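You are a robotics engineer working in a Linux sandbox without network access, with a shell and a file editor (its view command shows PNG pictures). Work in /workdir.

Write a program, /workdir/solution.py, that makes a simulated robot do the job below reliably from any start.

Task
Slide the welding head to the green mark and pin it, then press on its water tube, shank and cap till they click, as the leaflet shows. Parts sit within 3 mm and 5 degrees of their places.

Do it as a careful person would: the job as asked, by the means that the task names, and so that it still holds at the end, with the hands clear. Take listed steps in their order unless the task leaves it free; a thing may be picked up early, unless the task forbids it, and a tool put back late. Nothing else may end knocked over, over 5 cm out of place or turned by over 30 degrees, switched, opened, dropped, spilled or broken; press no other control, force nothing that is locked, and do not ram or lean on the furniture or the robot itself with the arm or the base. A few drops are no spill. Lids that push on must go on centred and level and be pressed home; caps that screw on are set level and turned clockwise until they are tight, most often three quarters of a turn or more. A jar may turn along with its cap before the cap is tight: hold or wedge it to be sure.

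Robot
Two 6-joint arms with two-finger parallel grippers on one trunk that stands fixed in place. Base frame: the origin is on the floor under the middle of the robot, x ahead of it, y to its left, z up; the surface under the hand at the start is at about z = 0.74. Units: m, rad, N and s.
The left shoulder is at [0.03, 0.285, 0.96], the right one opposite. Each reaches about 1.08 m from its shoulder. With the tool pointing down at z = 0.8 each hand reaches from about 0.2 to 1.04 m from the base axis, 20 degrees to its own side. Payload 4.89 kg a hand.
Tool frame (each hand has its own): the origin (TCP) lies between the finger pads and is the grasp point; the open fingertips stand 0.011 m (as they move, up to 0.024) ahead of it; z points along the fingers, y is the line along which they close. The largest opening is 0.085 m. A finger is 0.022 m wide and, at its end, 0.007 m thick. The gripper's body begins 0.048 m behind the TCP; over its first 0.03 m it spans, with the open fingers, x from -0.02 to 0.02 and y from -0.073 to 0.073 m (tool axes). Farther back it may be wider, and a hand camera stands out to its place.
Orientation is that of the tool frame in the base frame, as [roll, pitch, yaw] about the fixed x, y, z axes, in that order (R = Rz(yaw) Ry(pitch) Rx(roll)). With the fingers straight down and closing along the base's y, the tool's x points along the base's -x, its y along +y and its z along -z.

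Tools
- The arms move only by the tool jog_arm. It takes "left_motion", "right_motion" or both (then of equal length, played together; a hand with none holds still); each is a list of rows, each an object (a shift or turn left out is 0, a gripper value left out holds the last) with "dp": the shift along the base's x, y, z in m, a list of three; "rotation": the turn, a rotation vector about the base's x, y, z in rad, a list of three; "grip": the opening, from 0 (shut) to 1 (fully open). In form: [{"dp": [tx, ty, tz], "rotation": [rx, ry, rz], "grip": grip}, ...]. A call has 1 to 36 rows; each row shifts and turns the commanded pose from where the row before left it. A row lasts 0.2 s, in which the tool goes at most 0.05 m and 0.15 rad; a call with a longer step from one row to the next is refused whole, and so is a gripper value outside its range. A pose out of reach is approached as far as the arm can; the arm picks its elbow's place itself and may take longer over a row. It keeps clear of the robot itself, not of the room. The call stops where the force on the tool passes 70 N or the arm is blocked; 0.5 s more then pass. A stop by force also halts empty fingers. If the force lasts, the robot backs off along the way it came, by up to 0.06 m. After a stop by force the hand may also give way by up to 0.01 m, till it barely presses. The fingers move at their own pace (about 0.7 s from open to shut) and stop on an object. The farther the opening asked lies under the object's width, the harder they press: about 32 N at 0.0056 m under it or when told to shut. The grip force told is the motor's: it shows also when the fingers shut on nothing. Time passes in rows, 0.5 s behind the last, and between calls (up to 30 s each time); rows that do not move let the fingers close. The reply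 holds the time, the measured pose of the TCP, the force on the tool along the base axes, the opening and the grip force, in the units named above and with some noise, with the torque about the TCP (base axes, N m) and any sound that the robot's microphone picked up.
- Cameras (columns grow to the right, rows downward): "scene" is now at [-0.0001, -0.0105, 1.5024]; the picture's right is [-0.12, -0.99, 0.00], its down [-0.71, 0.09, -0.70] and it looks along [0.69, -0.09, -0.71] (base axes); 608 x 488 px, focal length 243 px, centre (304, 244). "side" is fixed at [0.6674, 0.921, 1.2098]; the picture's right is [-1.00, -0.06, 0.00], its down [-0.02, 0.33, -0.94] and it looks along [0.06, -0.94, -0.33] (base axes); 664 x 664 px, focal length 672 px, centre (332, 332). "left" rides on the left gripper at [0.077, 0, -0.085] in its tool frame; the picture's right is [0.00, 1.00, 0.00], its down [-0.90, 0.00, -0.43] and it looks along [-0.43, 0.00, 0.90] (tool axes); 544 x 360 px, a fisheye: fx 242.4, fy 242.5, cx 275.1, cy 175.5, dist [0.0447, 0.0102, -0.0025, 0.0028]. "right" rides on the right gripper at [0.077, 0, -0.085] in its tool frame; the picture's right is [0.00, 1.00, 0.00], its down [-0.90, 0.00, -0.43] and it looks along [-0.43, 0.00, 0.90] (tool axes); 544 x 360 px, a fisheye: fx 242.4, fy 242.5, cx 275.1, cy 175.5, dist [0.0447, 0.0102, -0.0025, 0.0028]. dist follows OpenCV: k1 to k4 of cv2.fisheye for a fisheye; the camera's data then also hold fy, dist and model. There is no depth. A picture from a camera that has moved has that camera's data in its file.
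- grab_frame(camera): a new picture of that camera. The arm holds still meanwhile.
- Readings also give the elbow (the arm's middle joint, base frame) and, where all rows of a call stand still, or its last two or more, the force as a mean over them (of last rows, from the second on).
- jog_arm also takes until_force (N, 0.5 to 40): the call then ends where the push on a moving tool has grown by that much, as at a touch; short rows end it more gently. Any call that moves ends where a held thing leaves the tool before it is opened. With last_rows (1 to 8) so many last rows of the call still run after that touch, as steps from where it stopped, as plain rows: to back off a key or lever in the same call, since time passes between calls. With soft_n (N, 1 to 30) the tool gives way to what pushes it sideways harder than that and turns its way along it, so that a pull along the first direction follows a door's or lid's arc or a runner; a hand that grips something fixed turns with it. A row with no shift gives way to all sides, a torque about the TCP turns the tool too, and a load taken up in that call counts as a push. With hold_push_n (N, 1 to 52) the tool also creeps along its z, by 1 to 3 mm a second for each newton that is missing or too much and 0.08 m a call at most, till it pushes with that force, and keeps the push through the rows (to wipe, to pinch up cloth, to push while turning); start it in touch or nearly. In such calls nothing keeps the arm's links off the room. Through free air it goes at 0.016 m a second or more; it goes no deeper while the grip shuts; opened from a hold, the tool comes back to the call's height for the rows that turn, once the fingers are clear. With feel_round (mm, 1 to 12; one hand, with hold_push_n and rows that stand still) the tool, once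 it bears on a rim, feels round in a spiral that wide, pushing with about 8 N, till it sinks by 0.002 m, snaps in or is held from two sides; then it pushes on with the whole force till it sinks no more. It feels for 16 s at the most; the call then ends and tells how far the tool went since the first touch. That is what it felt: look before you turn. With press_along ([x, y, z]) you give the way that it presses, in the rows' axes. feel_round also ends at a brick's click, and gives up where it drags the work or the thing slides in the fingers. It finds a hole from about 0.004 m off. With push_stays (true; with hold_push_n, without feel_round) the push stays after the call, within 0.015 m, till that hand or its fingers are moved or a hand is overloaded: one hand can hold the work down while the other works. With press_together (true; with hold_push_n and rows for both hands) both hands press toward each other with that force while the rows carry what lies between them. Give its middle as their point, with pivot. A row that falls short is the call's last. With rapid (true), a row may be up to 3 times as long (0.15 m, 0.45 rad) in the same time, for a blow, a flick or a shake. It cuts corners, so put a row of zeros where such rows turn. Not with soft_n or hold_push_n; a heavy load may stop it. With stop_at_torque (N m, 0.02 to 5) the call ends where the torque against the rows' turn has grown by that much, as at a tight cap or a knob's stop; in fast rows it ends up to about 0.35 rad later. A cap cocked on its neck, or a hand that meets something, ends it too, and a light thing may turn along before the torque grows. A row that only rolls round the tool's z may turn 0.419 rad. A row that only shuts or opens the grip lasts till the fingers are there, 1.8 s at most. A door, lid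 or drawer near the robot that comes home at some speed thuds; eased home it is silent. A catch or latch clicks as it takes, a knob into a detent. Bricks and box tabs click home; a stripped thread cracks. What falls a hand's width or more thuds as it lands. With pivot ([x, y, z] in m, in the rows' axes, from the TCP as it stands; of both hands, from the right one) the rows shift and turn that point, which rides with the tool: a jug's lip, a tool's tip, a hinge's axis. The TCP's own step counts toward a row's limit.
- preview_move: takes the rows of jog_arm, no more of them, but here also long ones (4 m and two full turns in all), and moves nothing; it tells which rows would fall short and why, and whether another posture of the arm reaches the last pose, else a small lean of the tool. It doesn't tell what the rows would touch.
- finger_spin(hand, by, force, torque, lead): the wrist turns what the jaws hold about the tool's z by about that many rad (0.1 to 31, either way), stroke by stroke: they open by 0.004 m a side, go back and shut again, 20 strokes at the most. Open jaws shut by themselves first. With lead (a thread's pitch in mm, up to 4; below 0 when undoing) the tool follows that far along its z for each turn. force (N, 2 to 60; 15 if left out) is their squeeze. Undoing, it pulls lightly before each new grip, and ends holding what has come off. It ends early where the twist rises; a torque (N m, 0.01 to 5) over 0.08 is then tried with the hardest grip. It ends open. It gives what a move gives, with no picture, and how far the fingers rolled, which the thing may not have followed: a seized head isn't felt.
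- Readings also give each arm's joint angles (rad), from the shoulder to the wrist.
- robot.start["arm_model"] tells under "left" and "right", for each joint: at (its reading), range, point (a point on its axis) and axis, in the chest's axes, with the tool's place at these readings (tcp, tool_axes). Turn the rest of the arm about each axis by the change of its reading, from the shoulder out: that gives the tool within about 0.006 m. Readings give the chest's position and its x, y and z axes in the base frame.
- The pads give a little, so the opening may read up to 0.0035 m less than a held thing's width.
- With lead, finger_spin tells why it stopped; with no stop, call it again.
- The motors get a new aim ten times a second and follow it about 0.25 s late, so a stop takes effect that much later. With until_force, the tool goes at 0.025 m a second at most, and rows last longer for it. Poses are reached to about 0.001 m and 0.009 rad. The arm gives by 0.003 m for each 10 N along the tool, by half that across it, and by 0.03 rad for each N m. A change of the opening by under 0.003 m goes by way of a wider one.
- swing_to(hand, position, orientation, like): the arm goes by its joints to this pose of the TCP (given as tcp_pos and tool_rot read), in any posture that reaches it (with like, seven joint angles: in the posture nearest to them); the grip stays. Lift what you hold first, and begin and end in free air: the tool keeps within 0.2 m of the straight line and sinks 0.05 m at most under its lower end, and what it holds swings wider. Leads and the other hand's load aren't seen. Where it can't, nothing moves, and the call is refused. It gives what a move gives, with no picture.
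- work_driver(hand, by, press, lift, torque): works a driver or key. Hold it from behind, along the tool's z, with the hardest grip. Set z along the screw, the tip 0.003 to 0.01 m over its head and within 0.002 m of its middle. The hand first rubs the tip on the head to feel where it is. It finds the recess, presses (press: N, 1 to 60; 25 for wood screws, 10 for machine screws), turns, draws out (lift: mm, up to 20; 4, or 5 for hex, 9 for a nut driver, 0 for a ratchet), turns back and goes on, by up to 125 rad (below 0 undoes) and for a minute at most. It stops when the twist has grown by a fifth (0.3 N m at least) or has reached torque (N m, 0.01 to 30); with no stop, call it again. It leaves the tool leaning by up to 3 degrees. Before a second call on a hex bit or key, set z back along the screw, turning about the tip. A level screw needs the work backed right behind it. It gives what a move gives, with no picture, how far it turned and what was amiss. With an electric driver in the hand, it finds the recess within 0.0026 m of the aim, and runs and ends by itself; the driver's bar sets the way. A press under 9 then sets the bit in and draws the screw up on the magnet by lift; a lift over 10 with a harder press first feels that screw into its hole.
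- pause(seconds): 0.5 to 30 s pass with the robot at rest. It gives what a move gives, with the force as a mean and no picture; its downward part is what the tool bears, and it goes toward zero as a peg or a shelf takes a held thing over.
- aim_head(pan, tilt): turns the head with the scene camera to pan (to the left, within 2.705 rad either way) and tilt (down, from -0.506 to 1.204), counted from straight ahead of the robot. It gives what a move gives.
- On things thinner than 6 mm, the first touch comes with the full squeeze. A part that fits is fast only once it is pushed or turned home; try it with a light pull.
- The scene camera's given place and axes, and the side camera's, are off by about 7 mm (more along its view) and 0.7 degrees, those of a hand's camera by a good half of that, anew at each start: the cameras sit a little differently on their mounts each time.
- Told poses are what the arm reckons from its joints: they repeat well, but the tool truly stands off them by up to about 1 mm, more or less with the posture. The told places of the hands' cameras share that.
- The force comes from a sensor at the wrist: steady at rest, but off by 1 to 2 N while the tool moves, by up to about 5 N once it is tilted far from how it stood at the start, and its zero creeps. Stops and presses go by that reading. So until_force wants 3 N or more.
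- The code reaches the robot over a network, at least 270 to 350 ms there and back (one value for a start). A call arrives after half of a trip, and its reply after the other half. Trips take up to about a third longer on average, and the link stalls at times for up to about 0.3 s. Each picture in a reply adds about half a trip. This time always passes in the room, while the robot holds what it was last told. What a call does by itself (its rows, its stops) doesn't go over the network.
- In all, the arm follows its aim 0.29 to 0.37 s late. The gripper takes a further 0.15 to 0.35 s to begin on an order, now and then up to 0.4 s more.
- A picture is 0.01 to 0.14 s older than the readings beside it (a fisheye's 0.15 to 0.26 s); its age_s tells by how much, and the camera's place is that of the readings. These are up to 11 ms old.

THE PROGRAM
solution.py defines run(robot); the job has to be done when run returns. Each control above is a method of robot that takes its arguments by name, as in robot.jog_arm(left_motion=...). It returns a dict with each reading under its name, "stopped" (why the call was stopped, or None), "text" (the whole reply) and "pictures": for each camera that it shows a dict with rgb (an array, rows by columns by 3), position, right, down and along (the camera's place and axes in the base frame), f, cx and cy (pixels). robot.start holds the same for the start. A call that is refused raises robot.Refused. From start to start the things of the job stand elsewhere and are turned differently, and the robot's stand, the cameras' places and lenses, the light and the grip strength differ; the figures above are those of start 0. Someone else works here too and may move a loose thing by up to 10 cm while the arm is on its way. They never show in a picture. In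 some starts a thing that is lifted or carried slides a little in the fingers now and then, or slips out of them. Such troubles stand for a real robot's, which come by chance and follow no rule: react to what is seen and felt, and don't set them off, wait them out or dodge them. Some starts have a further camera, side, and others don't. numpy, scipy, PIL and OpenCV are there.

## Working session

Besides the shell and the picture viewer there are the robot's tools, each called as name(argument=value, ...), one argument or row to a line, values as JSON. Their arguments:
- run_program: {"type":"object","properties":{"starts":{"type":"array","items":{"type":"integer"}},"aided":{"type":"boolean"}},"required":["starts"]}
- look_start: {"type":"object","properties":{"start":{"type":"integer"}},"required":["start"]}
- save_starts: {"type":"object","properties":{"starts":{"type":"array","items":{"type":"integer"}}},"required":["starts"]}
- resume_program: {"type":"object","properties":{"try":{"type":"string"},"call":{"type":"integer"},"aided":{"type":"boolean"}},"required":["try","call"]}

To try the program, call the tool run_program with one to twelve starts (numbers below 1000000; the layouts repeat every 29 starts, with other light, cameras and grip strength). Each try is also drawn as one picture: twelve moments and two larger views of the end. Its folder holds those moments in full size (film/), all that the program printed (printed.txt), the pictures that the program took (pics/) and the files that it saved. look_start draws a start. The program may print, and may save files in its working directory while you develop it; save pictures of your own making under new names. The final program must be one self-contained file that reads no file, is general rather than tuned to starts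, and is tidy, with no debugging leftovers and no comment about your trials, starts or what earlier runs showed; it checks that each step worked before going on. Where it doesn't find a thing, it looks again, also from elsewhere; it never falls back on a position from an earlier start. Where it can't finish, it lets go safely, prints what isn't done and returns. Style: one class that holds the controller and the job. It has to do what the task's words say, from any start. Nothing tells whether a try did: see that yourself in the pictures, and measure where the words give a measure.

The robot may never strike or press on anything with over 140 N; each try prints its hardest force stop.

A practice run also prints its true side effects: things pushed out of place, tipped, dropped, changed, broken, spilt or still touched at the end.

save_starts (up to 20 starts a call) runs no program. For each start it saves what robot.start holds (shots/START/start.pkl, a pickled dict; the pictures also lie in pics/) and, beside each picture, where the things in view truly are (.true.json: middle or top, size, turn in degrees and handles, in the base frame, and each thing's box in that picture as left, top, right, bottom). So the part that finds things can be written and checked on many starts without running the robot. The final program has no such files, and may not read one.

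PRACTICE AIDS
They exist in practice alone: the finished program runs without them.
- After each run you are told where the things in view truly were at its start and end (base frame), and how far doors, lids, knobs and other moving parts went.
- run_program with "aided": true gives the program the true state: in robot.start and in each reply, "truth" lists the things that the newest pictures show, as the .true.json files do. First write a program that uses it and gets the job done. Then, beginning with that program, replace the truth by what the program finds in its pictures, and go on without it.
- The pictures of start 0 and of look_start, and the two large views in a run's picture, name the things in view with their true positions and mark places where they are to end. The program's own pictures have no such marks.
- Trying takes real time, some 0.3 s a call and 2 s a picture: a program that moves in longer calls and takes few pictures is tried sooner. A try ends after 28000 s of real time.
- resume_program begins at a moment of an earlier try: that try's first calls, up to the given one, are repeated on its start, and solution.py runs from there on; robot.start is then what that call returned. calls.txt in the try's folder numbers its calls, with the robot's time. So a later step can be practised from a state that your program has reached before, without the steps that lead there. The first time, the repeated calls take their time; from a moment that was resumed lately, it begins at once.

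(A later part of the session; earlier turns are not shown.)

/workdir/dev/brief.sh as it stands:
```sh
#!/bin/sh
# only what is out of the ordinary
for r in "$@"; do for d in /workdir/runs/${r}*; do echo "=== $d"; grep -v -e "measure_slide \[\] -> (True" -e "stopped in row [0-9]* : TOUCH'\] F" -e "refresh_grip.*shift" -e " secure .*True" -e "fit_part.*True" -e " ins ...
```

```bash
cd /workdir/dev; sed -n 1330,1818p job.py
```

```text
        return [(abs(turn) / 2 + abs(lean - (50 if tilt > 1 else 20)) / 20 + 0.4 * rank,
                 self.fitting_grip, (ahead + turn, lean * DEG - slope, height))
                for (turn, slope), lean in product(stances, range(0, 71, 10)) if abs(lean * DEG - slope) < 65 * DEG
                for rank, height in enumerate(self.PARTS[name].grips)]

    def lifting_grips(self, name, foot, axis):
        """Grips that only serve to lay the part down anew, as (cost, maker, its further arguments)."""
        part, ahead, azimuth = self.PARTS[name], self.bearing(foot), np.arctan2(axis[1], axis[0])
        length, options = part.outline[-1][0], []
        for turn in (-90, -45, -20, 0, 20, 45, 90, 135, 160, 180, 200, 225):
            heading = ahead + self.wrap(azimuth + turn * DEG - ahead)
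            skew = abs(axis @ self.turn(heading)[:, 1])
            if skew > 0.75 and (skew < 0.98 or length > 75):
                continue
            heights = [length / 2] if skew > 0.75 else part.lifts
            leans = (-45, 45) if axis[2] < -0.9 else range(-60, 46, 15)
            cost = 3 + abs(heading - ahead) / 2 + 3 * skew
            options += [(cost + abs(lean) / 30 + 0.4 * rank + abs(aside) / 15 + (10 - depth) / 4,
                         self.lifting_grip, (heading, lean * DEG, height, aside * MM, depth * MM))
                        for lean, aside, depth in product(leans, (-9.5, 0, 9.5), (10, 3))
                        for rank, height in enumerate(heights)]
        return options

    def distrust(self, pose):
        """The cost of a pose like those that have not led on before."""
        return sum(2 for tried in self.tried_poses if (np.abs(tried - pose) < [0.008] * 3 + [0.25] * 2).all())

    def plan_grip(self, name, choices):
        """The best of these grips on a loose part, or None."""
        solids, fittings = self.obstacles(but=name), {}
        sunk = self.overlap(name, *self.loose[name], solids)

        def extra_cost(maker, arguments, gap):
            grip = maker(name, *self.loose[name], *arguments)
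            if grip is None or grip.span + 2 * gap > self.FULL_OPENING:
                return np.inf
            cost = self.distrust(grip.pose)
            tcp, axes = grip.pose[:3], self.attitude(*grip.pose[3:])
            foot, axis = self.in_hand(name, grip, tcp, axes)
            if not grip.direct:
                cost += 2 * max(self.overlap(name, tcp + axes @ foot, axes @ axis, solids) - sunk, 0) / MM
            else:
                key = round(self.upright_lean(axis) / DEG / 5), grip.height
                if key not in fittings:
                    fittings[key] = self.plan_fitting(name, foot, self.upright_lean(axis))
                if fittings[key] is None:
                    return np.inf
                cost += fittings[key][0]
            return cost + self.tightness(self.room_over(grip.pose, grip.span + 2 * gap, solids), 0.01)

        plan = self.cheapest([(cost + more, maker, arguments, gap) for cost, maker, arguments in choices
                              for gap, more in ((0.01, 0), (0.006, 0.5), (0.0035, 1.5))], extra_cost)
        if plan is None:
            return None
        _, maker, arguments, gap = plan[1]
        grip = maker(name, *self.loose[name], *arguments)
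        grip.opening, grip.cost = grip.span + 2 * gap, plan[0]
        grip.follow = lambda: maker(name, *self.loose[name], *arguments)
        return grip

    def plan_drag(self, name):
        """How the shut fingertips could draw a part toward the open bench: (cost, pose, shift), or None."""
        part, (foot, axis), solids = self.PARTS[name], self.loose[name], self.obstacles(but=name)
        ahead, azimuth = self.bearing(foot), np.arctan2(axis[1], axis[0])
        tops = [foot + (axis * height + UP * part.width / 2) * MM for height in part.lifts]
        if abs(axis[2]) > 0.7:
            tops = [foot + axis * part.outline[-1][0] * MM * (axis[2] > 0)]
        ways = ahead + self.wrap(azimuth + np.arange(0, 360, 45) * DEG - ahead)
        poses = [self.holding([0.011 * np.sign(lean), 0, self.tip_reach(0)], top, heading, lean)
                 for top, heading, lean in product(tops, ways, np.arange(-60, 61, 15) * DEG)]
        poses = [pose for pose in poses if self.room_over(pose, 0, solids) > 0]
        away = (self.middle(name, foot, axis) - self.place(self.slide, [-130, -170, 0])) * [1, 1, 0]
        sunk, options = self.overlap(name, foot, axis, solids), []
        for way, length in product(ways, (0.05, 0.025)):
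            shift = length * self.turn(way)[:, 0]
            gain = np.linalg.norm(away) - np.linalg.norm(away + shift)
            if gain > 0 and all(self.overlap(name, foot + shift * share, axis, solids) < sunk + 0.008
                                for share in (0.5, 1)):
                cost = 12 - 50 * gain + 2 * abs(np.sin(way - azimuth))
                options += [(cost + abs(pose[4]) + abs(pose[3] - ahead) / 2 + self.distrust(pose), pose,
                             np.r_[shift, 0, 0]) for pose in poses]
        plan = self.cheapest(options, lambda pose, shift: self.tightness(
            min(self.room_over(pose + shift * share, 0, solids) for share in (0, 0.5, 1)), 0.005))
        return plan and (plan[0], *plan[1][1:])

    # ---------------------------------------------------------------- picking and setting down

    def over(self, pose):
        return self.within_reach(self.raised(pose, max(self.bench + self.CLUTTER + 0.035 - pose[2], 0.07)))

    def drag(self, name, pose, shift):
        """Bears lightly on a loose part with the shut fingertips and draws it along."""
        self.tried_poses.append(pose)
        if not self.travel(self.over(pose), 0.0):
            return
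        if self.descend(self.raised(pose, 0.012), 0.005, 6) and not self.descend(self.raised(pose, -0.012), 0.002, 3):
            pressed = self.raised(self.pose(), -0.0015)
            self.move(pressed, pressed + shift, step=0.004, until_force=15)
            self.loose[name] = self.loose[name][0] + (self.pose() - pressed)[:3], self.loose[name][1]
        self.move(self.over(self.pose()), step=0.015)

    def follow_part(self, name, grip, limit):
        """Moves the planned grip along with the part by a new picture; tells whether the part is still there."""
        if self.on_seat(name, *self.loose[name]):
            return True
        views = [self.take()]
        masks = [self.open_to_view(views[0], name)]
        (foot, axis), _ = self.refine_part(name, *self.loose[name], views, masks, give=0.2)
        shift = self.middle(name, foot, axis) - self.middle(name, *self.loose[name])
        if self.agreement(name, foot, axis, views, masks) < 0.35 or np.linalg.norm(shift) > limit:
            return False
        self.loose[name] = foot, axis
        grip.pose = (grip.follow() or grip).pose
        return True

    def pick(self, name, grip):
        """Takes a loose part and lifts it; tells whether it is in the hand."""
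        above = self.over(grip.pose)
        self.tried_poses.append(grip.pose)
        if not self.travel(above, grip.opening) or not self.follow_part(name, grip, 0.005):
            return False
        if self.descend(self.raised(grip.pose, 0.004), 0.005, 6) and self.follow_part(name, grip, 0.004):
            self.move(grip.pose, step=0.001, until_force=5)
            self.set_opening(0)
            if abs(self.opening() - grip.width) < 0.0035:
                self.tried_poses.pop()
                self.held = name, *self.in_hand(name, grip, *self.tool("right"))
                self.move(self.raised(self.pose(), 0.025), step=0.006)
                return self.still_held()
            self.set_opening(max(self.opening() + 0.008, grip.opening))
        self.move(above, step=0.015)
        return False

    def still_held(self):
        """Tells whether a part is in the hand, and notes where to look for one that has slipped out."""
        if self.held and self.opening() < 0.6 * self.PARTS[self.held[0]].width * MM:
            name, (foot, axis) = self.held[0], self.held_part()
            if name == "tube":
                self.tube_points = axis + 0.3 * self.unit(self.seat(name) - self.loose[name][0])
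            self.loose[name] = np.r_[foot[:2], self.support(foot)], UP
            self.held = None
        return self.held is not None

    def descend(self, goal, step, force):
        """Moves gently to the goal; tells whether it got there or met something."""
        for _ in range(5):
            before = self.pose()
            if not self.move(goal, step=step, until_force=force):
                return True
            if np.linalg.norm((self.pose() - before)[:3]) < 0.001 or (self.held and not self.still_held()):
                break
        return False

    def let_go(self):
        """Opens the fingers a little and takes the hand straight up."""
        self.set_opening(self.opening() + 0.011)
        self.held = None
        self.move(self.raised(self.pose(), 0.03), step=0.008)
        self.move(self.within_reach(self.raised(self.pose(), 0.05)), step=0.02)

    def stances(self):
        """The hand's leans at which the held part would stand, lie or nearly lie, as (cost, lean)."""
        name, _, axis = self.held
        if abs(axis[1]) > 0.9:
            return [(1, self.pose()[4])]
        upright = self.upright_lean(axis)
        level = [self.wrap(upright + side * np.pi / 2) for side in (-1, 1)]
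        stances = [(0, upright)] * (name in ("shank", "cap")) + [(1, lean) for lean in level]
        stances += [(1 + 6 * (abs(lean) - 0.7), 0.7 * np.sign(lean)) for lean in level if 0.7 < abs(lean) < 1.7]
        return [(cost, lean) for cost, lean in stances if abs(lean) < 72 * DEG]

    def set_down(self):
        """Stands or lays the held part on a free piece of the bench, so that it can be taken anew."""
        name, foot_in_tool, axis_in_tool = self.held
        solids, stances, options = self.obstacles(), self.stances(), []
        for spot in self.place(self.slide, self.grid(range(-300, 101, 50), range(-350, 101, 50), [0])):
            room = self.distances(spot[None] + 0.01 * UP, solids)[0]
            if room > 0.06 and 0.45 < spot[0] < 0.85:
                cost = 0.3 / min(room, 0.14) + np.linalg.norm((spot - self.pose()[:3])[:2])
                options += [(cost + abs(turn) / 200 + more, spot, self.bearing(spot) + turn * DEG, lean)
                            for turn in range(-120, 121, 30) for more, lean in stances]

        def lay(spot, heading, lean):
            axis = self.attitude(heading, lean) @ axis_in_tool
            height = self.rest_height(name, np.arccos(np.clip(axis[2], -1, 1)))
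            self.loose[name] = spot + UP * height - axis * self.PARTS[name].middle * MM, axis
            return self.holding(foot_in_tool, self.loose[name][0], heading, lean)

        def extra_cost(*option):
            pose = lay(*option)
            cost = self.tightness(self.room_over(pose, self.opening() + 0.011, solids), 0.02) + self.distrust(pose)
            grip = self.plan_grip(name, self.fitting_grips(name, *self.loose[name])) if cost < np.inf else None
            return cost + (6 if grip is None else np.clip(4 * (grip.cost - 2), 0, 6))

        plan = self.cheapest(options, extra_cost)
        pose = plan and lay(*plan[1][1:])
        if plan is None or not self.travel(self.raised(pose, 0.03)):
            pose = self.raised(self.pose(), self.bench - self.pose()[2])
        self.tried_poses.append(pose)
        if self.still_held():
            self.descend(self.raised(pose, -0.01), 0.002, 3)
        if self.still_held():
            self.loose[name] = self.held_part()
            if name == "tube":
                self.tube_points = self.loose[name][1]
            self.let_go()

    # ---------------------------------------------------------------- fitting

    def check_in_hand(self, view):
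        """Measures how the part sits between the pads now, taking the plainest change that fits; tells if it could."""
        changes = [(0, (0.7, 0.5, 1.2), 0)]
        changes += [(slid, (4, 0.5, 1.2), 0.05) for slid in (0, 4, 8, 13, 19, -4)]
        changes += [(slid, (4, 1.5, 6), 0.17) for slid in (0, 6, 13)]
        fits = [(*self.fit_in_hand(view, slid, spread), doubt) for slid, spread, doubt in changes]
        foot, axis, share, _ = max(fits, key=lambda fit: fit[2] - fit[3])
        if share <= 0.5:
            return False
        name = self.held[0]
        self.held = name, foot, axis
        if self.end_for_end(name, *self.held_part(), [view], [view.free]):
            self.held = name, *self.reverse(name, foot, axis)
            return False
        return True

    def aim_part(self):
        """Brings the held part over its seat by way of a last look beside the slide; tells whether it got there."""
        name = self.held[0]
        part = self.PARTS[name]
        for looked in (False, True):
            lean = self.upright_lean(self.held[2])
            plan = self.plan_fitting(name, self.held[1], lean)
            if plan is None:
                return False
            height = max(part.entry * MM + 0.02, 0 if looked else self.CLUTTER + 0.01)
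            point = self.on_head([part.seat[0], part.seat[1] if looked else -95, height / MM])
            arrived = self.travel(self.holding(self.held[1], point, plan[1], lean))
            if not self.still_held() or not arrived:
                return False
            if not looked:
                view = self.take()
                self.measure_slide(view)
                if not self.check_in_hand(view):
                    return False
        return True

    def over_seat(self):
        """The held part's foot, from its seat."""
        return self.held_part()[0] - self.seat(self.held[0])

    def line_up(self, aside):
        """Brings the held part just over its mate in steps that average out the arm's scatter."""
        part = self.PARTS[self.held[0]]
        rise = (part.entry - part.seat[2]) * MM + 0.018 - self.over_seat()[2]
        if rise > 0.003:
            self.move(self.raised(self.pose(), rise), step=0.006)
        for count in range(1, 6):
            shift = (aside - self.over_seat()) * [1, 1, 0] / count - 0.003 * UP
            if self.jog("right", [{"dp": shift.tolist()}], until_force=5):
                break

    def sink(self, depth, step):
        """Goes straight down by so much; tells whether it got there or met something."""
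        goal = self.pose()[2] - depth
        for _ in range(5):
            before = self.pose()[2]
            count = int(np.clip(np.ceil((before - goal) / step), 1, 36))
            stopped = self.jog("right", [{"dp": [0, 0, (goal - before) / count]}] * count, until_force=4)
            if not stopped or before - self.pose()[2] < 0.001:
                return not stopped
        return False

    def press(self, force, rows=6, **options):
        self.jog("right", [{}] * rows, hold_push_n=force, press_along=[0, 0, -1], **options)

    def due(self):
        """How many clicks are missing on the parts that were fitted."""
        return sum(self.PARTS[name].clicks for name in self.fitted) - self.clicks

    def settle_in_socket(self):
        """Lets the held shank right itself in the socket, and takes hold of it again."""
        self.sink(self.over_seat()[2] - 0.003, 0.001)
        self.set_opening(self.opening() + 0.005)
        self.set_opening(0)
        tcp, axes = self.tool("right")
        foot = (self.seat("shank") + 0.001 * UP - tcp) @ axes
        self.held = "shank", np.array([foot[0], self.held[1][1], foot[2]]), UP @ axes

    def reseat_tube(self):
        """Presses the tube home again with the rim of the held shank; tells whether it clicked."""
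        self.line_up(0.006 * self.tool("right")[1][:, 1])
        if self.still_held() and not self.sink(0.01, 0.001):
            self.press(self.PARTS["tube"].press)
        self.line_up(np.zeros(3))
        return self.still_held() and self.due() <= 0

    def tap_round(self):
        """Taps the held tube down at points round where it stands, until it clicks."""
        due, centre = self.due(), self.pose()[:3]
        for angle in np.array([0, 180, 60, 240, 120, 300]) * DEG:
            shift = centre + 0.0021 * self.turn(angle)[:, 0] - self.pose()[:3]
            rows = [{"dp": [0, 0, 0.004]}, {}, {"dp": [*shift[:2], 0]}, {}] + [{"dp": [0, 0, -0.0007]}] * 13
            self.jog("right", rows, until_force=6)
            if self.due() < due or not self.still_held():
                return

    def push_home(self):
        """Lowers the held part, feeling for the way where it catches on a rim; tells whether it went in."""
        name, feels = self.held[0], 0
        self.line_up(np.zeros(3))
        due = self.due()
        for _ in range(9):
            if name == "shank" and self.due() > 0 and self.still_held():
                if self.over_seat()[2] < 0.012:
                    self.settle_in_socket()
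                if not self.reseat_tube():
                    break
                due = 0
            if self.over_seat()[2] < 0.008 or self.sink(self.over_seat()[2] - 0.006, 0.002):
                if name == "shank" and self.due() > 0:
                    continue
                if self.still_held():
                    self.sink(0.015, 0.001)
            if not self.still_held():
                break
            if self.due() < due or self.over_seat()[2] < (0.017 if name == "tube" else 0.0065):
                self.press(5 if self.due() < due else self.PARTS[name].press)
                if name == "tube" and self.due() >= due:
                    self.tap_round()
                return name != "tube" or self.due() < due
            feels += 1
            if feels > 3:
                break
            self.press(8, 5, feel_round=4)
        return False

    def press_top(self, name):
        """Presses a part on its seat with the shut fingertips; returns how far over its seat it is felt, or None."""
        part = self.PARTS[name]
        top = self.seat(name) + UP * part.outline[-1][0] * MM
        tip, hand = np.array([0, 0, self.tip_reach(0)]), self.hand_spheres(0)
        solids, rise = self.slide_solids(), None
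        options = [(lean / 10 + abs(turn) / 60, self.holding(tip, top, self.slide[3] + turn * DEG, lean * DEG))
                   for lean in range(0, 36, 5) for turn in range(-30, 91, 15)]
        plan = self.cheapest(options, lambda pose: self.tightness(self.clearance([pose], hand, solids), 0.006))
        if plan is not None and self.travel(self.raised(plan[1][1], 0.03), 0.0):
            pose = self.raised(plan[1][1], part.outline[-2][1] * MM * np.tan(plan[1][1][4]))
            if not self.descend(self.raised(pose, -0.006), 0.001, 4):
                self.press(part.press + 4, 8)
                rise = self.pose()[2] - pose[2]
            self.move(self.raised(self.pose(), 0.05), step=0.01)
        return rise

    def seen_on_seat(self, name):
        """The pose in which the part shows on its seat, or None. Pin and tube must fit edge for edge."""
        seat, rises, views = self.seat(name), np.arange(-0.002, 0.0151, 0.0005), []
        for heading in (45, -40, 80):
            view = self.look_at(self.middle(name, seat, UP), self.slide[3] + heading * DEG, 25 * DEG, 0.2)
            if view is None:
                continue
            views.append(view)
            scores = self.likeness(name, seat, UP, [view], [view.free], np.outer(rises, UP))
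            foot = seat + UP * rises[scores > scores.max() - 0.02].mean()
            _, share = self.fit_outline(name, lambda shift: (foot + shift[:3] * MM, UP), 3, [view], [view.free],
                                        (2.5, 1.5))
            if scores.max() > 0.5 and (share > 0.72 or name in ("shank", "cap")):
                return None if self.end_for_end(name, foot, UP, [view], [view.free]) else (foot, UP)
        return self.spot_toppled_tube(views) if name == "tube" and views else None

    def spot_toppled_tube(self, views):
        """The pose of the tube where it leans in the socket, or None."""
        masks = [view.free for view in views]
        poses = [(self.seat("tube") + 0.002 * UP - self.turn(heading)[:, 0] * max(tilt - 17, 0) * 0.38 * MM,
                  self.direction(heading, tilt * DEG))
                 for heading in np.arange(0, 360, 6) * DEG for tilt in range(4, 45, 5)]
        guess = max(poses, key=lambda pose: self.likeness("tube", *pose, views, masks)[0])
        score, foot, axis = self.judged("tube", *guess, views, masks, give=1)
        return (foot, axis) if score > 0.4 and self.on_seat("tube", foot, axis) else None

    def take_part(self, name):
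        """Picks a located part up, or drags it to where there is more room; returns the grip that holds it, or None."""
        pose = self.loose[name]
        for self.leeway in (0.0, 0.0025, 0.005):
            grip = self.plan_grip(name, self.fitting_grips(name, *pose) + self.lifting_grips(name, *pose))
            drag = None if self.on_seat(name, *pose) or (grip and grip.cost < 10) else self.plan_drag(name)
            if grip or drag:
                break
        self.leeway = 0.0
        self.require(grip or drag, f"there is no room to take the {name}")
        if drag and (grip is None or drag[0] < grip.cost):
            self.drag(name, *drag[1:])
        elif self.pick(name, grip):
            return grip
        return None

    def fit_part(self, name):
        """One go at taking a part to its seat."""
        if not self.locate(name):
            self.secure(name)
            self.require(name in self.fitted or self.on_seat(name, *self.loose[name]), f"the {name} was not found")
            return
        grip, went_in = self.take_part(name), False
        for attempt in range(2 if grip and grip.direct else 0):
            if not self.aim_part():
                break
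            went_in = self.push_home()
            if went_in or not self.still_held():
                self.let_go()
                break
            clear = self.on_head([0, 0, self.PARTS[name].entry + 15])[2] - self.held_part()[0][2]
            self.move(self.raised(self.pose(), clear), step=0.005)
            if not self.still_held():
                break
            if name == "tube" and attempt == 1:
                self.held = name, *self.reverse(*self.held)
        if self.still_held():
            self.set_down()
        elif went_in or np.linalg.norm((self.loose[name][0] - self.seat(name))[:2]) < 0.02:
            self.secure(name)

    def secure(self, name):
        """Checks a part on its seat and presses it from above until it is home; else notes what must come off."""
        self.loose.pop(name, None)
        self.fitted.append(name)
        pose = self.seen_on_seat(name)
        rise = None if pose is None or pose[1] is not UP else pose[0][2] - self.seat(name)[2]
        for presses in range(1 if name == "tube" else 3):
            if rise is not None and (rise > 0.0028 or (self.due() > 0 and not presses)):
                rise = self.press_top(name)
                pose = None if rise is None else (self.seat(name) + rise * UP, UP)
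        if rise is not None and rise <= 0.0028 and self.due() <= 0:
            return
        if name == "cap" and rise is not None:
            self.require(rise <= 0.0028, "the cap sits cocked on the shank")
            name, pose = "shank", (self.seat("shank"), UP)
        self.fitted.remove(name)
        self.loose[name] = pose or (self.on_head([0, -35, 40]), UP)

    # ---------------------------------------------------------------- the job

    @staticmethod
    def require(condition, complaint):
        if not condition:
            raise RuntimeError(complaint)

    def missing(self):
        return [name for name in self.PARTS if name not in self.fitted]

    def fit_parts(self):
        goes = dict.fromkeys(self.PARTS, 0)
        while self.missing():
            name = self.missing()[0]
            goes[name] += 1
            self.require(goes[name] <= 16, f"the {name} would not go home")
            if name == "pin" and not self.at_mark(0.002):
                self.slide_head()
            self.fit_part(name)
            bare = "shank" in self.missing() and not self.on_seat("shank", *self.loose.get("shank", (0, 0 * UP)))
            if bare and "tube" in self.fitted and self.due() > 0:
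                self.fitted.remove("tube")
                self.secure("tube")

    def work(self):
        views = self.find_slide()
        self.mark = self.spot_mark(views)
        self.require(self.mark is not None, "the green mark was not found")
        self.survey(views)
        self.slide_head()
        self.fit_parts()
        self.require(self.at_mark(0.0035), "the welding head has left the mark")

    def stand_clear(self):
        if self.held:
            self.set_down()
        if self.slide is not None:
            self.travel(np.array([0.45, -0.3, self.bench + 0.33, 0, 0]), self.FULL_OPENING)

    def run(self):
        try:
            self.work()
            print("Done: the head is pinned at the mark, and tube, shank and cap have clicked home.")
        except Exception as trouble:
            left = ["head"] * (not self.at_mark(0.0035)) + self.missing()
            print(f"Stopped: {trouble}. Not done: {', '.join(left)}.")
        self.stand_clear()


def run(robot):
    WeldingHeadJob(robot).run()
```

```bash
cd /workdir/dev; cat b2.sh; cat hook.py; cat t24.py; cat off.py
```

```text
#!/bin/sh
W=${W:-170} /workdir/dev/brief.sh "$@" | grep -v -e "check_in_hand \[\] -> (T" -e survey -e slide_head -e "aim_part" -e "fit_part" -e "seen_on_seat.*(\[0., 0., 1.\])" -e "spot_propped.*\[\] " -e "plan_grip.*lean 20 .*cost 0\." | sed 's/(pic \([0-9]*\))/#\1/; s/stopped in row [0-9]* : //; s/the right tool went since the first touch/went/; s/it sank and bears again, or is held from two sides/SANK/'


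import pickle, time, traceback
np.set_printoptions(precision=4, suppress=True, linewidth=200)
NAMES = {'pin': 'locking pin', 'tube': 'brass water tube', 'shank': 'copper shank', 'cap': 'copper tip cap', 'head': 'welding head', 'holder': 'grey parts holder', 'leaflet': 'leaflet'}

LOG = open('log.txt', 'a')


class Dev(WeldingHeadJob):
    n = 0; depth = 0; truth = {}; ncall = 0
    def log(self, *a):
        print('%6.1f c%d' % (self.state['time'], self.ncall), ' ' * self.depth, *a, flush=True, file=LOG)
    def call(self, control, **kw):
        r = super().call(control, **kw)
        self.ncall += 1
        for t in r.get('truth') or []:
            old = self.truth.get(t['name'])
            if old and 'tilt' in t and (np.abs(np.subtract(old['centre'], t['centre'])).max() > 0.003 or abs(old['tilt'] - t['tilt']) > 3) and not (self.held and NAMES[self.held[0]] == t['name']):
                self.log('TRUTH moved', t['name'], old['centre'], '->', t['centre'], t['tilt'], t['yaw'])
            self.truth[t['name']] = t
        extra = [l for l in r['text'].split('\n') if l and not l.startswith(('left_', 'right_', 'chest', 'head', 'time', 'left joints', 'right joints', 'picture', 'camera', 'truth'))]
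        extra = [l.split(';')[0].replace('(right hand)', '').replace('the force on the tool changed by as much as was asked', 'TOUCH')[:150] for l in extra]
        if control != 'grab_frame' and (extra or 'hold_push_n' in kw):
            self.log('.', {k: v for k, v in kw.items() if 'motion' not in k and k != 'press_along'}, extra, 'F', self.state['right_force'], 'w', self.opening(), self.rel())
        if control == 'grab_frame':
            self.n += 1
            keep = {k: v for k, v in vars(self).items() if k not in ('robot', 'state', 'truth')}
            pickle.dump({'pic': r['pictures'][kw['camera']], 'r': {k: v for k, v in self.state.items() if k != 'pictures'}, 'job': keep, 'truth': dict(self.truth)}, open('snap_%03d_%s.pkl' % (self.n, kw['camera']), 'wb'))
            if self.held and self.truth: self.log('pic', self.n, self.heldtruth())
        return r
    def work(self):
        try: super().work() if self.slide is None else self.fit_parts()
        except RuntimeError: raise
        except Exception: print(traceback.format_exc()); raise
    def heldtruth(self):
        t = self.truth.get(NAMES[self.held[0]])
        if not t: return ''
        f, a = self.held_part(); c = f + a * self.PARTS[self.held[0]].outline[-1][0] / 2000
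        return 'true-believed %s tilt %d / %.1f' % (((t['centre'] - c) * 1000).round(1), t['tilt'], np.arccos(min(a[2], 1)) / DEG)
    def rel(self):
        return '' if not self.held else 'foot-seat %s' % ((self.held_part()[0] - self.seat(self.held[0])) * 1000).round(1)
    def where(self):
        out = []
        for n, (f, a) in self.loose.items():
            c = f + a * self.PARTS[n].outline[-1][0] / 2000; t = self.truth.get(NAMES[n])
            out.append('%s %s t%.0f%s' % (n, c.round(3), np.arccos(min(a[2], 1)) / DEG, '' if not t else ' err %s t%d' % (((c - t['centre']) * 1000).round(1), t['tilt'])))
        return ' | '.join(out) + ' holder %s' % self.holder


def _wrap(name, show=None):
    def f(self, *a, **k):
        t = time.process_time(); self.depth += 1
        try: r = getattr(WeldingHeadJob, name)(self, *a, **k)
        finally: self.depth -= 1
        txt = show(self, r, *a) if show else r
        if txt is not False or not show: self.log(name, [x for x in a if isinstance(x, str)], '->', txt, '(pic %d, cpu %.1f)' % (self.n, time.process_time() - t))
        return r
    setattr(Dev, name, f)

_wrap('find_slide', lambda j, r: ([list(v.screws) for v in r], j.slide, round(j.offset, 4), j.mount * 1000, 'leaflet', j.leaflet))
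_wrap('spot_mark'); _wrap('survey', lambda j, r, *a: j.where())
_wrap('measure_slide', lambda j, r, v: (r, list(v.screws), j.slide, round(j.offset, 4)))
_wrap('slide_head', lambda j, r: j.truth.get('welding head', {}).get('now'))
_wrap('inspect', lambda j, r, *a: (r, j.where()))
_wrap('look_at', lambda j, r, *a: 'NO VIEW %s' % (a,) if r is None else False)
_wrap('travel', lambda j, r, *a: 'FAILED %s at %s' % (a[0], j.pose()) if not r else False)
_wrap('plan_grip', lambda j, r, *a: False if j.held else None if r is None else '%s head %.0f lean %.0f h %s open %.0f w %.0f cost %.1f' % ('fit' if r.direct else 'LIFT', r.pose[3] / DEG, r.pose[4] / DEG, r.height, r.opening * 1000, r.width * 1000, r.cost))
_wrap('follow_part', lambda j, r, n, g, l: False if r else 'LOST')
_wrap('spot_propped', lambda j, r, *a: [(round(s, 2), round(np.arccos(x[2]) / DEG)) for s, f, x in r[:3]])
_wrap('plan_drag', lambda j, r, n: r and 'cost %.1f head %.0f lean %.0f shift %s' % (r[0], r[1][3] / DEG, r[1][4] / DEG, (r[2][:2] * 1000).round()))
_wrap('drag', lambda j, r, *a: j.pose())
_wrap('tap_round', lambda j, r: j.due())
_wrap('pick', lambda j, r, *a: (r, j.opening(), j.state['right_finger_force'], j.held and j.held[1] * 1000))
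_wrap('fit_in_hand', lambda j, r, v, slid, sp: 'd %s lean %.1f share %.2f' % (((r[0] - j.held[1]) * 1000).round(1), (j.upright_lean(r[1]) - j.upright_lean(j.held[2])) / DEG, r[2]) if sp[0] < 1 else False)
_wrap('check_in_hand', lambda j, r, v: (r, j.held[1] * 1000, round(j.upright_lean(j.held[2]) / DEG, 1), j.heldtruth()))
_wrap('aim_part', lambda j, r: (r, j.rel(), (j.pose()[3:] / DEG).round()))
_wrap('push_home', lambda j, r: (r, j.rel()))
for _n in ('seen_on_seat', 'press_top', 'set_down', 'reseat_tube', 'settle_in_socket'): _wrap(_n)
_wrap('fit_part', lambda j, r, n: n in j.fitted or 'no')


def run(robot):
    j = Dev(robot)
    j.truth = {t['name']: t for t in robot.start.get('truth') or []}
    j.run()


def resumed(robot, run, n):
    import glob
    j = Dev.__new__(Dev); j.robot = robot; j.state = robot.start; j.truth = {}
    vars(j).update(pickle.load(open(glob.glob(f'/workdir/runs/{run}*/snap_{n:03d}_*.pkl')[0], 'rb'))['job'])
    return j


def tell(j, *names):
    r = j.robot.grab_frame(camera='right')
    for t in r.get('truth', []):
        if t['name'] in [NAMES[n] for n in names]: print('     truth', t['name'], t['centre'], t.get('tilt'), t.get('foot_top_z'))
from off import *
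ims=[]
for name,key,rng in (('pin','locking pin',range(35,40)),('pin','locking pin',range(46,51)),('cap','copper tip cap',range(122,127))):
    j=None;vs=[]
    for n in rng:
        j,v=snap('033_start44',n,j);vs.append(v)
    c=np.array(j.truth[key]['centre']);masks=j.masks_for(name,vs);L=j.PARTS[name].outline[-1][0]/2000
    print(name,c,j.truth[key]['tilt'],j.truth[key]['yaw'],j.seat(name))
    R=j.spot_part(name,vs,c)[:4]+j.spot_propped(name,vs,c)[:5]
    for s,f,a in R: print(' %.2f'%s,((f+a*L-c)*1000).round(1),a.round(2),'%.2f'%j.agreement(name,f,a,vs,masks),[round(float(j.likeness(name,f,a,[v],[m])[0]),2) for v,m in zip(vs,masks)], name=='pin' and [round(float(j.stem_shows(f,a,v,m)),2) for v,m in zip(vs,masks)])
    b=j.best_pose(name,vs,c,True) or max(R,key=lambda e:e[0])
    for v,m in zip(vs,masks):
        im=draw(j,v,j.limb(name,*b[1:],v.eye)[0],4)
        mm=cv2.resize((m>0).astype(np.uint8),None,fx=4,fy=4,interpolation=cv2.INTER_NEAREST)
        im[mm==0]=im[mm==0]*0.6
        ims.append(crop(im,j.project(v,c),360,360,4))
sheet(ims,'a.png',5)
import sys,time,pickle,json,glob,numpy as np,cv2
from types import SimpleNamespace
from job import *
import cam
np.set_printoptions(precision=4,suppress=True,linewidth=160)
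def job(s):
    d=pickle.load(open(f'/workdir/shots/{s}/start.pkl','rb'))
    return WeldingHeadJob(SimpleNamespace(start=d))
def truth(s):
    T={}
    for f in glob.glob(f'/workdir/shots/{s}/pics/*.true.json'):
        for t in json.load(open(f))['things']: T[t['name']]=t
    return T
def views(j,run):
    out=[]
    for s in cam.load(run):
        j.state={**j.state,**s['r']}
        out.append(j.view(s['pic'],'right'))
    return out
def draw(j,v,pts,scale=2,col=(255,0,255),im=None):
    if im is None: im=cv2.resize(np.clip(v.rgb,0,255).astype(np.uint8),None,fx=scale,fy=scale,interpolation=cv2.INTER_CUBIC)
    for p in j.project(v,np.asarray(pts)).reshape(-1,2):
        if np.abs(p).max()<2000: cv2.circle(im,tuple(int(round(x)) for x in ((p+.5)*scale-.5)*8),6,col,-1,cv2.LINE_AA,3)
    return im
def sheet(ims,f,cols=3):
    h=max(i.shape[0] for i in ims);w=max(i.shape[1] for i in ims)
    W=np.zeros((h*((len(ims)+cols-1)//cols),w*cols,3),np.uint8)
    for k,i in enumerate(ims): W[(k//cols)*h:(k//cols)*h+i.shape[0],(k%cols)*w:(k%cols)*w+i.shape[1]]=i
    cv2.imwrite('/workdir/v/'+f,W[...,::-1])
def snap(run,n,j=None):
    f=glob.glob(f'/workdir/runs/{run}*/snap_{n:03d}_*.pkl')[0];s=pickle.load(open(f,'rb'))
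    if j is None: j=job(int(f.split('start')[1].split('/')[0])%29)
    vars(j).update(s['job']);j.state={**j.state,**s['r']};j.truth=s['truth']
    return j,j.view(s['pic'],f.split('_')[-1][:-4])
def crop(im,c,w,h,scale):
    x,y=(np.array(c)*scale).astype(int);x0=int(np.clip(x-w//2,0,im.shape[1]-w));y0=int(np.clip(y-h//2,0,im.shape[0]-h));return im[y0:y0+h,x0:x0+w]
```

```bash
cd /workdir/dev; W=200 ./b2.sh 033_start42 | tail -90
```

```text
=== /workdir/runs/033_start42
 91.5 c40 SABOTAGE pin row 3 of 11
 107.9 c48 seen_on_seat ['pin'] -> None #18
 131.0 c60 spot_propped ['pin'] -> [((0.67), 6), ((0.71), 6), ((0.6), 6)] #23
 131.0 c60 plan_grip ['pin'] -> LIFT head 75 lean 0 h 39 open 45 w 23 cost 3.9 #23
 153.2 c66 TRUTH moved locking pin [0.741, 0.01, 0.798] -> [0.743, 0.009, 0.797] 14 102.0
 171.8 c73 set_down [] -> None #25
 195.4 c86 plan_grip ['pin'] -> fit head 43 lean -37 h 39 open 43 w 23 cost 0.5 #30
 218.6 c93 . {} ['the held thing left the tool'] F [-1.0, 3.8, -1.8] w 0.0 foot-seat [-250.6 -26.6 24.6]
 218.6 c93 pick ['pin'] -> (False, 0.0, 27.6, None) #32
 242.8 c106 plan_grip ['pin'] -> fit head 43 lean -42 h 39 open 43 w 23 cost 0.5 #37
 269.8 c115 measure_slide [] -> (False, [3], ([0.766 , 0.0502, 0.7395, 0.0002]), (0.0)) #40
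 269.8 c115 SABOTAGE pin row 6 of 11
 286.6 c123 seen_on_seat ['pin'] -> None #43
 337.8 c147 plan_grip ['pin'] -> fit head 46 lean -27 h 39 open 35 w 23 cost 2.6 #53
 368.7 c157 measure_slide [] -> (False, [3], ([0.766 , 0.0502, 0.7395, 0.0002]), (0.0)) #56
 388.0 c166 . {'hold_push_n': 8, 'feel_round': 4} ['went: [-0.0015, 0.0, -0.0073]', 'SANK'] F [0.2
 391.9 c168 push_home [] -> (True, 'foot-seat [ 0.5 -0.1 1.1]') #56
 451.1 c198 push_home [] -> (True, 'foot-seat [ 0.1 -0.7 -0. ]') #62
 486.6 c215 . {} ['heard: thud', 'the held thing left the tool'] F [1.1, -0.7, 0.6] w 0.0 foot-seat [-161.9 -298.7 85.7]
 486.6 c215 travel [] -> FAILED [ 0.7631 -0.0443 0.9496 0. 0.3487] at [ 0.6013 -0.2485 0.9493 0.2407 0.347 ] #67
 489.4 c216 TRUTH moved copper shank [0.584, -0.347, 0.753] -> [0.586, -0.344, 0.753] 92 -33.0
 534.3 c239 plan_grip ['shank'] -> fit head -33 lean -23 h 38 open 44 w 24 cost 1.4 #77
 559.9 c249 measure_slide [] -> (False, [4, 5], ([0.7666, 0.0492, 0.7396, 0. ]), (0.0014)) #80
 559.9 c249 SABOTAGE shank row 10 of 15
 577.3 c256 seen_on_seat ['shank'] -> None #83
 599.9 c268 inspect ['shank'] -> (False, 'cap [ 0.725 -0.21 0.75 ] t0 err [ 1.6 -0. -0.2] t0 holder [ 0.8388 -0.2118 0.7395 -1.1555]') #88
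 630.0 c283 plan_grip ['shank'] -> fit head 31 lean -42 h 38 open 44 w 24 cost 0.1 #94
 681.7 c304 push_home [] -> (True, 'foot-seat [-0.6 -0.6 0.2]') #97
 719.1 c323 SABOTAGE cap row 0 of 9
 722.7 c324 . {} ['heard: thud'] F [0.6, -0.9, 1.1] w 0.0 foot-seat [-0.2 0.7 30.4]
 723.9 c325 TRUTH moved copper tip cap [0.784, -0.264, 0.748] -> [0.784, -0.269, 0.748] 90 97.0
 734.9 c331 seen_on_seat ['cap'] -> None #106
 758.0 c343 inspect ['cap'] -> (False, ' holder [ 0.84 -0.2125 0.7395 -1.2203]') #111
 787.7 c358 plan_grip ['cap'] -> LIFT head 7 lean 0 h 7 open 36 w 16 cost 3.0 #117
 824.1 c372 set_down [] -> None #119
 848.1 c385 plan_grip ['cap'] -> fit head -134 lean -40 h 4.5 open 36 w 16 cost 1.3 #124
 873.0 c394 . {} ['heard: thud', 'the held thing left the tool'] F [-0.7, 0.7, -0.1] w 0.0 foot-seat [ -56.2 -189.7 23.4]
 873.0 c394 travel [] -> FAILED [ 0.7489 -0.0439 0.9393 0.0002 0.8714] at [ 0.7097 -0.1382 0.9391 -1.0217 0.185 ] #126
 919.9 c418 plan_grip ['cap'] -> fit head 112 lean -39 h 4.5 open 36 w 16 cost 0.8 #136
 968.1 c440 push_home [] -> (True, 'foot-seat [-0.7 -0.5 1.5]') #139
 994.8 c450 press_top ['cap'] -> 0.0003204930165235931 #140
1006.9 c455 TRUTH moved copper tip cap [0.765, 0.051, 0.899] -> [0.763, 0.051, 0.924] 1 104.0
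1006.9 c455 . {} ['heard: pop'] F [-0.2, -0.8, -2.9] w 0.024 foot-seat [-0.9 0.3 24.3]
1011.0 c456 TRUTH moved copper tip cap [0.763, 0.051, 0.924] -> [0.764, -0.043, 0.986] 1 80.0
1015.5 c458 TRUTH moved copper tip cap [0.764, -0.044, 0.986] -> [0.764, 0.052, 0.984] 0 74.0
1017.8 c460 TRUTH moved copper tip cap [0.764, 0.051, 0.982] -> [0.764, 0.051, 0.979] 0 74.0
1019.0 c461 TRUTH moved copper tip cap [0.764, 0.051, 0.979] -> [0.765, 0.051, 0.976] 0 74.0
1020.2 c462 TRUTH moved copper tip cap [0.765, 0.051, 0.976] -> [0.764, 0.051, 0.973] 0 74.0
1021.4 c463 TRUTH moved copper tip cap [0.764, 0.051, 0.973] -> [0.764, 0.051, 0.97] 0 74.0
1029.0 c464 TRUTH moved copper tip cap [0.764, 0.051, 0.97] -> [0.764, 0.051, 0.904] 0 74.0
1031.4 c465 TRUTH moved copper tip cap [0.764, 0.051, 0.904] -> [0.764, 0.051, 0.9] 0 74.0
1035.1 c467 push_home [] -> (True, 'foot-seat [ 0.7 -0.5 0.9]') #141
1061.4 c479 press_top ['shank'] -> 0.010228589932006038 #142
1075.4 c484 press_top ['shank'] -> 0.010128589932005938 #142
1089.2 c489 press_top ['shank'] -> 0.010428589932006016 #142
1101.4 c494 TRUTH moved copper tip cap [0.765, 0.051, 0.899] -> [0.765, 0.051, 0.924] 0 74.0
1101.4 c494 . {} ['heard: pop'] F [-0.2, -1.0, -3.1] w 0.024 foot-seat [-0.1 -0.1 35.3]
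1105.4 c495 TRUTH moved copper tip cap [0.765, 0.051, 0.924] -> [0.764, -0.044, 0.974] 1 45.0
1109.7 c497 TRUTH moved copper tip cap [0.764, -0.044, 0.974] -> [0.764, 0.051, 0.986] 1 45.0
1110.9 c498 TRUTH moved copper tip cap [0.764, 0.051, 0.986] -> [0.764, 0.051, 0.983] 1 45.0
1112.1 c499 TRUTH moved copper tip cap [0.764, 0.051, 0.983] -> [0.764, 0.051, 0.98] 1 45.0
1113.3 c500 TRUTH moved copper tip cap [0.764, 0.051, 0.98] -> [0.764, 0.05, 0.977] 1 45.0
1114.4 c501 TRUTH moved copper tip cap [0.764, 0.05, 0.977] -> [0.764, 0.05, 0.974] 1 45.0
1115.6 c502 TRUTH moved copper tip cap [0.764, 0.05, 0.974] -> [0.764, 0.05, 0.971] 1 45.0
1123.2 c503 TRUTH moved copper tip cap [0.764, 0.05, 0.971] -> [0.764, 0.05, 0.905] 1 45.0
1125.9 c504 TRUTH moved copper tip cap [0.764, 0.05, 0.905] -> [0.764, 0.05, 0.9] 1 45.0
1129.9 c506 push_home [] -> (True, 'foot-seat [ 0.9 -0.4 -0.3]') #143
```

```bash
cd /workdir/runs/033_start42*; ls; awk '$1>945 && $1<1070' log.txt | grep -v "TRUTH moved" | cut -c1-220; cat printed.txt | tail -20
```

```text
calls.txt
film
film.png
log.txt
pics
printed.txt
snap_001_right.pkl
snap_002_right.pkl
snap_003_right.pkl
snap_004_right.pkl
snap_005_right.pkl
snap_006_right.pkl
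snap_007_right.pkl
snap_008_right.pkl
snap_009_right.pkl
snap_010_right.pkl
snap_011_right.pkl
snap_012_right.pkl
snap_013_right.pkl
snap_014_right.pkl
snap_015_right.pkl
snap_016_right.pkl
snap_017_right.pkl
snap_018_right.pkl
snap_019_right.pkl
snap_020_right.pkl
snap_021_right.pkl
snap_022_right.pkl
snap_023_right.pkl
snap_024_right.pkl
snap_025_right.pkl
snap_026_right.pkl
snap_027_right.pkl
snap_028_right.pkl
snap_029_right.pkl
snap_030_right.pkl
snap_031_right.pkl
snap_032_right.pkl
snap_033_right.pkl
snap_034_right.pkl
snap_035_right.pkl
snap_036_right.pkl
snap_037_right.pkl
snap_038_right.pkl
snap_039_right.pkl
snap_040_right.pkl
snap_041_right.pkl
snap_042_right.pkl
snap_043_right.pkl
snap_044_right.pkl
snap_045_right.pkl
snap_046_right.pkl
snap_047_right.pkl
snap_048_right.pkl
snap_049_right.pkl
snap_050_right.pkl
snap_051_right.pkl
snap_052_right.pkl
snap_053_right.pkl
snap_054_right.pkl
snap_055_right.pkl
snap_056_right.pkl
snap_057_right.pkl
snap_058_right.pkl
snap_059_right.pkl
snap_060_right.pkl
snap_061_right.pkl
snap_062_right.pkl
snap_063_right.pkl
snap_064_right.pkl
snap_065_right.pkl
snap_066_right.pkl
snap_067_right.pkl
snap_068_right.pkl
snap_069_right.pkl
snap_070_right.pkl
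snap_071_right.pkl
snap_072_right.pkl
snap_073_right.pkl
snap_074_right.pkl
snap_075_right.pkl
snap_076_right.pkl
snap_077_right.pkl
snap_078_right.pkl
snap_079_right.pkl
snap_080_right.pkl
snap_081_right.pkl
snap_082_right.pkl
snap_083_right.pkl
snap_084_right.pkl
snap_085_right.pkl
snap_086_right.pkl
snap_087_right.pkl
snap_088_right.pkl
snap_089_right.pkl
snap_090_right.pkl
snap_091_right.pkl
snap_092_right.pkl
snap_093_right.pkl
snap_094_right.pkl
snap_095_right.pkl
snap_096_right.pkl
snap_097_right.pkl
snap_098_right.pkl
snap_099_right.pkl
snap_100_right.pkl
snap_101_right.pkl
snap_102_right.pkl
snap_103_right.pkl
snap_104_right.pkl
snap_105_right.pkl
snap_106_right.pkl
snap_107_right.pkl
snap_108_right.pkl
snap_109_right.pkl
snap_110_right.pkl
snap_111_right.pkl
snap_112_right.pkl
snap_113_right.pkl
snap_114_right.pkl
snap_115_right.pkl
snap_116_right.pkl
snap_117_right.pkl
snap_118_right.pkl
snap_119_right.pkl
snap_120_right.pkl
snap_121_right.pkl
snap_122_right.pkl
snap_123_right.pkl
snap_124_right.pkl
snap_125_right.pkl
snap_126_right.pkl
snap_127_right.pkl
snap_128_right.pkl
snap_129_right.pkl
snap_130_right.pkl
snap_131_right.pkl
snap_132_right.pkl
snap_133_right.pkl
snap_134_right.pkl
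snap_135_right.pkl
snap_136_right.pkl
snap_137_right.pkl
snap_138_right.pkl
snap_139_right.pkl
snap_140_right.pkl
snap_141_right.pkl
snap_142_right.pkl
snap_143_right.pkl
snap_144_right.pkl
solution.py
 947.9 c428    pic 139 true-believed [-0.1  0.2  0.7] tilt 1 / 0.2
 947.9 c428    measure_slide [] -> (True, [3, 4, 5], array([0.7664, 0.0494, 0.7399, 0.0004]), np.float64(0.0021)) (pic 139, cpu 0.0)
 947.9 c428     fit_in_hand [] -> d [-0.8  0.5 -0.5] lean 0.3 share 0.96 (pic 139, cpu 0.0)
 947.9 c428    check_in_hand [] -> (True, array([ 4.7833,  0.4955, 26.4451]), np.float64(50.2), 'true-believed [-0.3 -0.3 -0.2] tilt 1 / 0.3') (pic 139, cpu 0.2)
 950.7 c429   aim_part [] -> (True, 'foot-seat [ 0.1 -0.2 29.8]', array([-0., 50.])) (pic 139, cpu 0.3)
 958.6 c435    . {'until_force': 4} ['stopped in row 5 : TOUCH'] F [-0.5, -1.3, -0.1] w 0.0164 foot-seat [-0.6 -0.3  9.7]
 960.6 c436    . {'until_force': 4} ['stopped in row 2 : TOUCH'] F [-0.4, -1.7, 1.3] w 0.0164 foot-seat [-0.8 -0.1  5.3]
 964.4 c438    . {'until_force': 4} ['stopped in row 9 : TOUCH'] F [-0.7, -1.3, 1.9] w 0.0164 foot-seat [-1.2 -0.3  2.6]
 965.9 c439    . {'until_force': 4} ['stopped in row 4 : TOUCH'] F [-0.4, -1.2, 2.2] w 0.0164 foot-seat [-1.2 -0.3  2.6]
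 968.1 c440    . {'hold_push_n': 12} ['heard: snap, pop'] F [-3.1, -2.7, 11.8] w 0.0164 foot-seat [-0.7 -0.5  1.5]
 968.1 c440   push_home [] -> (True, 'foot-seat [-0.7 -0.5  1.5]') (pic 139, cpu 0.0)
 976.9 c445   seen_on_seat ['cap'] -> (array([0.7664, 0.0515, 0.8884]), array([0., 0., 1.])) (pic 140, cpu 0.1)
 988.0 c447    . {'until_force': 4} ['stopped in row 34 : TOUCH'] F [-0.5, 0.9, 1.4] w 0.0 
 989.8 c448    . {'until_force': 4} ['stopped in row 5 : TOUCH'] F [0.0, 0.9, 0.9] w 0.0 
 992.4 c449    . {'hold_push_n': 16} [] F [-1.4, -0.6, 15.1] w 0.0 
 994.8 c450   press_top ['cap'] -> 0.0003204930165235931 (pic 140, cpu 0.0)
 994.8 c450  fit_part ['cap'] -> True (pic 140, cpu 6.8)
 994.8 c450   plan_grip ['shank'] -> fit head 24 lean 20 h 38 open 44 w 24 cost 0.2 (pic 140, cpu 0.0)
1004.7 c454    . {} ['heard: snap'] F [0.4, -2.4, 1.3] w 0.024 
1006.9 c455    . {} ['heard: pop'] F [-0.2, -0.8, -2.9] w 0.024 foot-seat [-0.9  0.3 24.3]
1006.9 c455   pick ['shank'] -> (True, 0.024, 34.2, array([18.5171,  0.    , 59.2598])) (pic 140, cpu 0.0)
1011.0 c457    pic 141 true-believed [-1.9  0.   0.3] tilt 1 / 0.2
1011.0 c457    measure_slide [] -> (True, [0, 1, 3, 4, 5], array([0.7663, 0.0496, 0.7401, 0.0005]), np.float64(0.0014)) (pic 141, cpu 0.0)
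1011.0 c457     fit_in_hand [] -> d [-0.5 -0.1 -0.4] lean -0.3 share 0.68 (pic 141, cpu 0.0)
1011.0 c457    check_in_hand [] -> (True, array([18.0122, -0.0508, 58.8395]), np.float64(19.4), 'true-believed [-2.   0.1 -0.2] tilt 1 / 0.5') (pic 141, cpu 0.3)
1015.5 c458   aim_part [] -> (True, 'foot-seat [-0.2  0.5 85.2]', array([-0., 19.])) (pic 141, cpu 0.4)
1031.4 c465    . {'until_force': 4} ['stopped in row 8 : TOUCH'] F [0.4, -0.3, -0.5] w 0.0236 foot-seat [ 0.1 -0.1  1.7]
1032.9 c466    . {'until_force': 4} ['stopped in row 4 : TOUCH'] F [0.3, -1.1, 0.0] w 0.0236 foot-seat [0.2 0.1 1.7]
1035.1 c467    . {'hold_push_n': 12} ['heard: snap'] F [0.6, -3.6, 8.3] w 0.0236 foot-seat [ 0.7 -0.5  0.9]
1035.1 c467   push_home [] -> (True, 'foot-seat [ 0.7 -0.5  0.9]') (pic 141, cpu 0.0)
1044.9 c473   seen_on_seat ['shank'] -> (array([0.7663, 0.051 , 0.8051]), array([0., 0., 1.])) (pic 142, cpu 0.1)
1054.7 c476    . {'until_force': 4} ['stopped in row 24 : TOUCH'] F [0.1, 0.6, 1.4] w 0.0 
1056.4 c477    . {'until_force': 4} ['stopped in row 4 : TOUCH'] F [-0.3, 0.9, 1.2] w 0.0 
1059.0 c478    . {'hold_push_n': 16} [] F [-2.6, -1.3, 16.2] w 0.0 
1061.4 c479   press_top ['shank'] -> 0.010228589932006038 (pic 142, cpu 0.0)
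1068.6 c481    . {'until_force': 4} ['stopped in row 24 : TOUCH'] F [-0.2, 1.0, 1.4] w 0.0 
Done: the head is pinned at the mark, and tube, shank and cap have clicked home.
```

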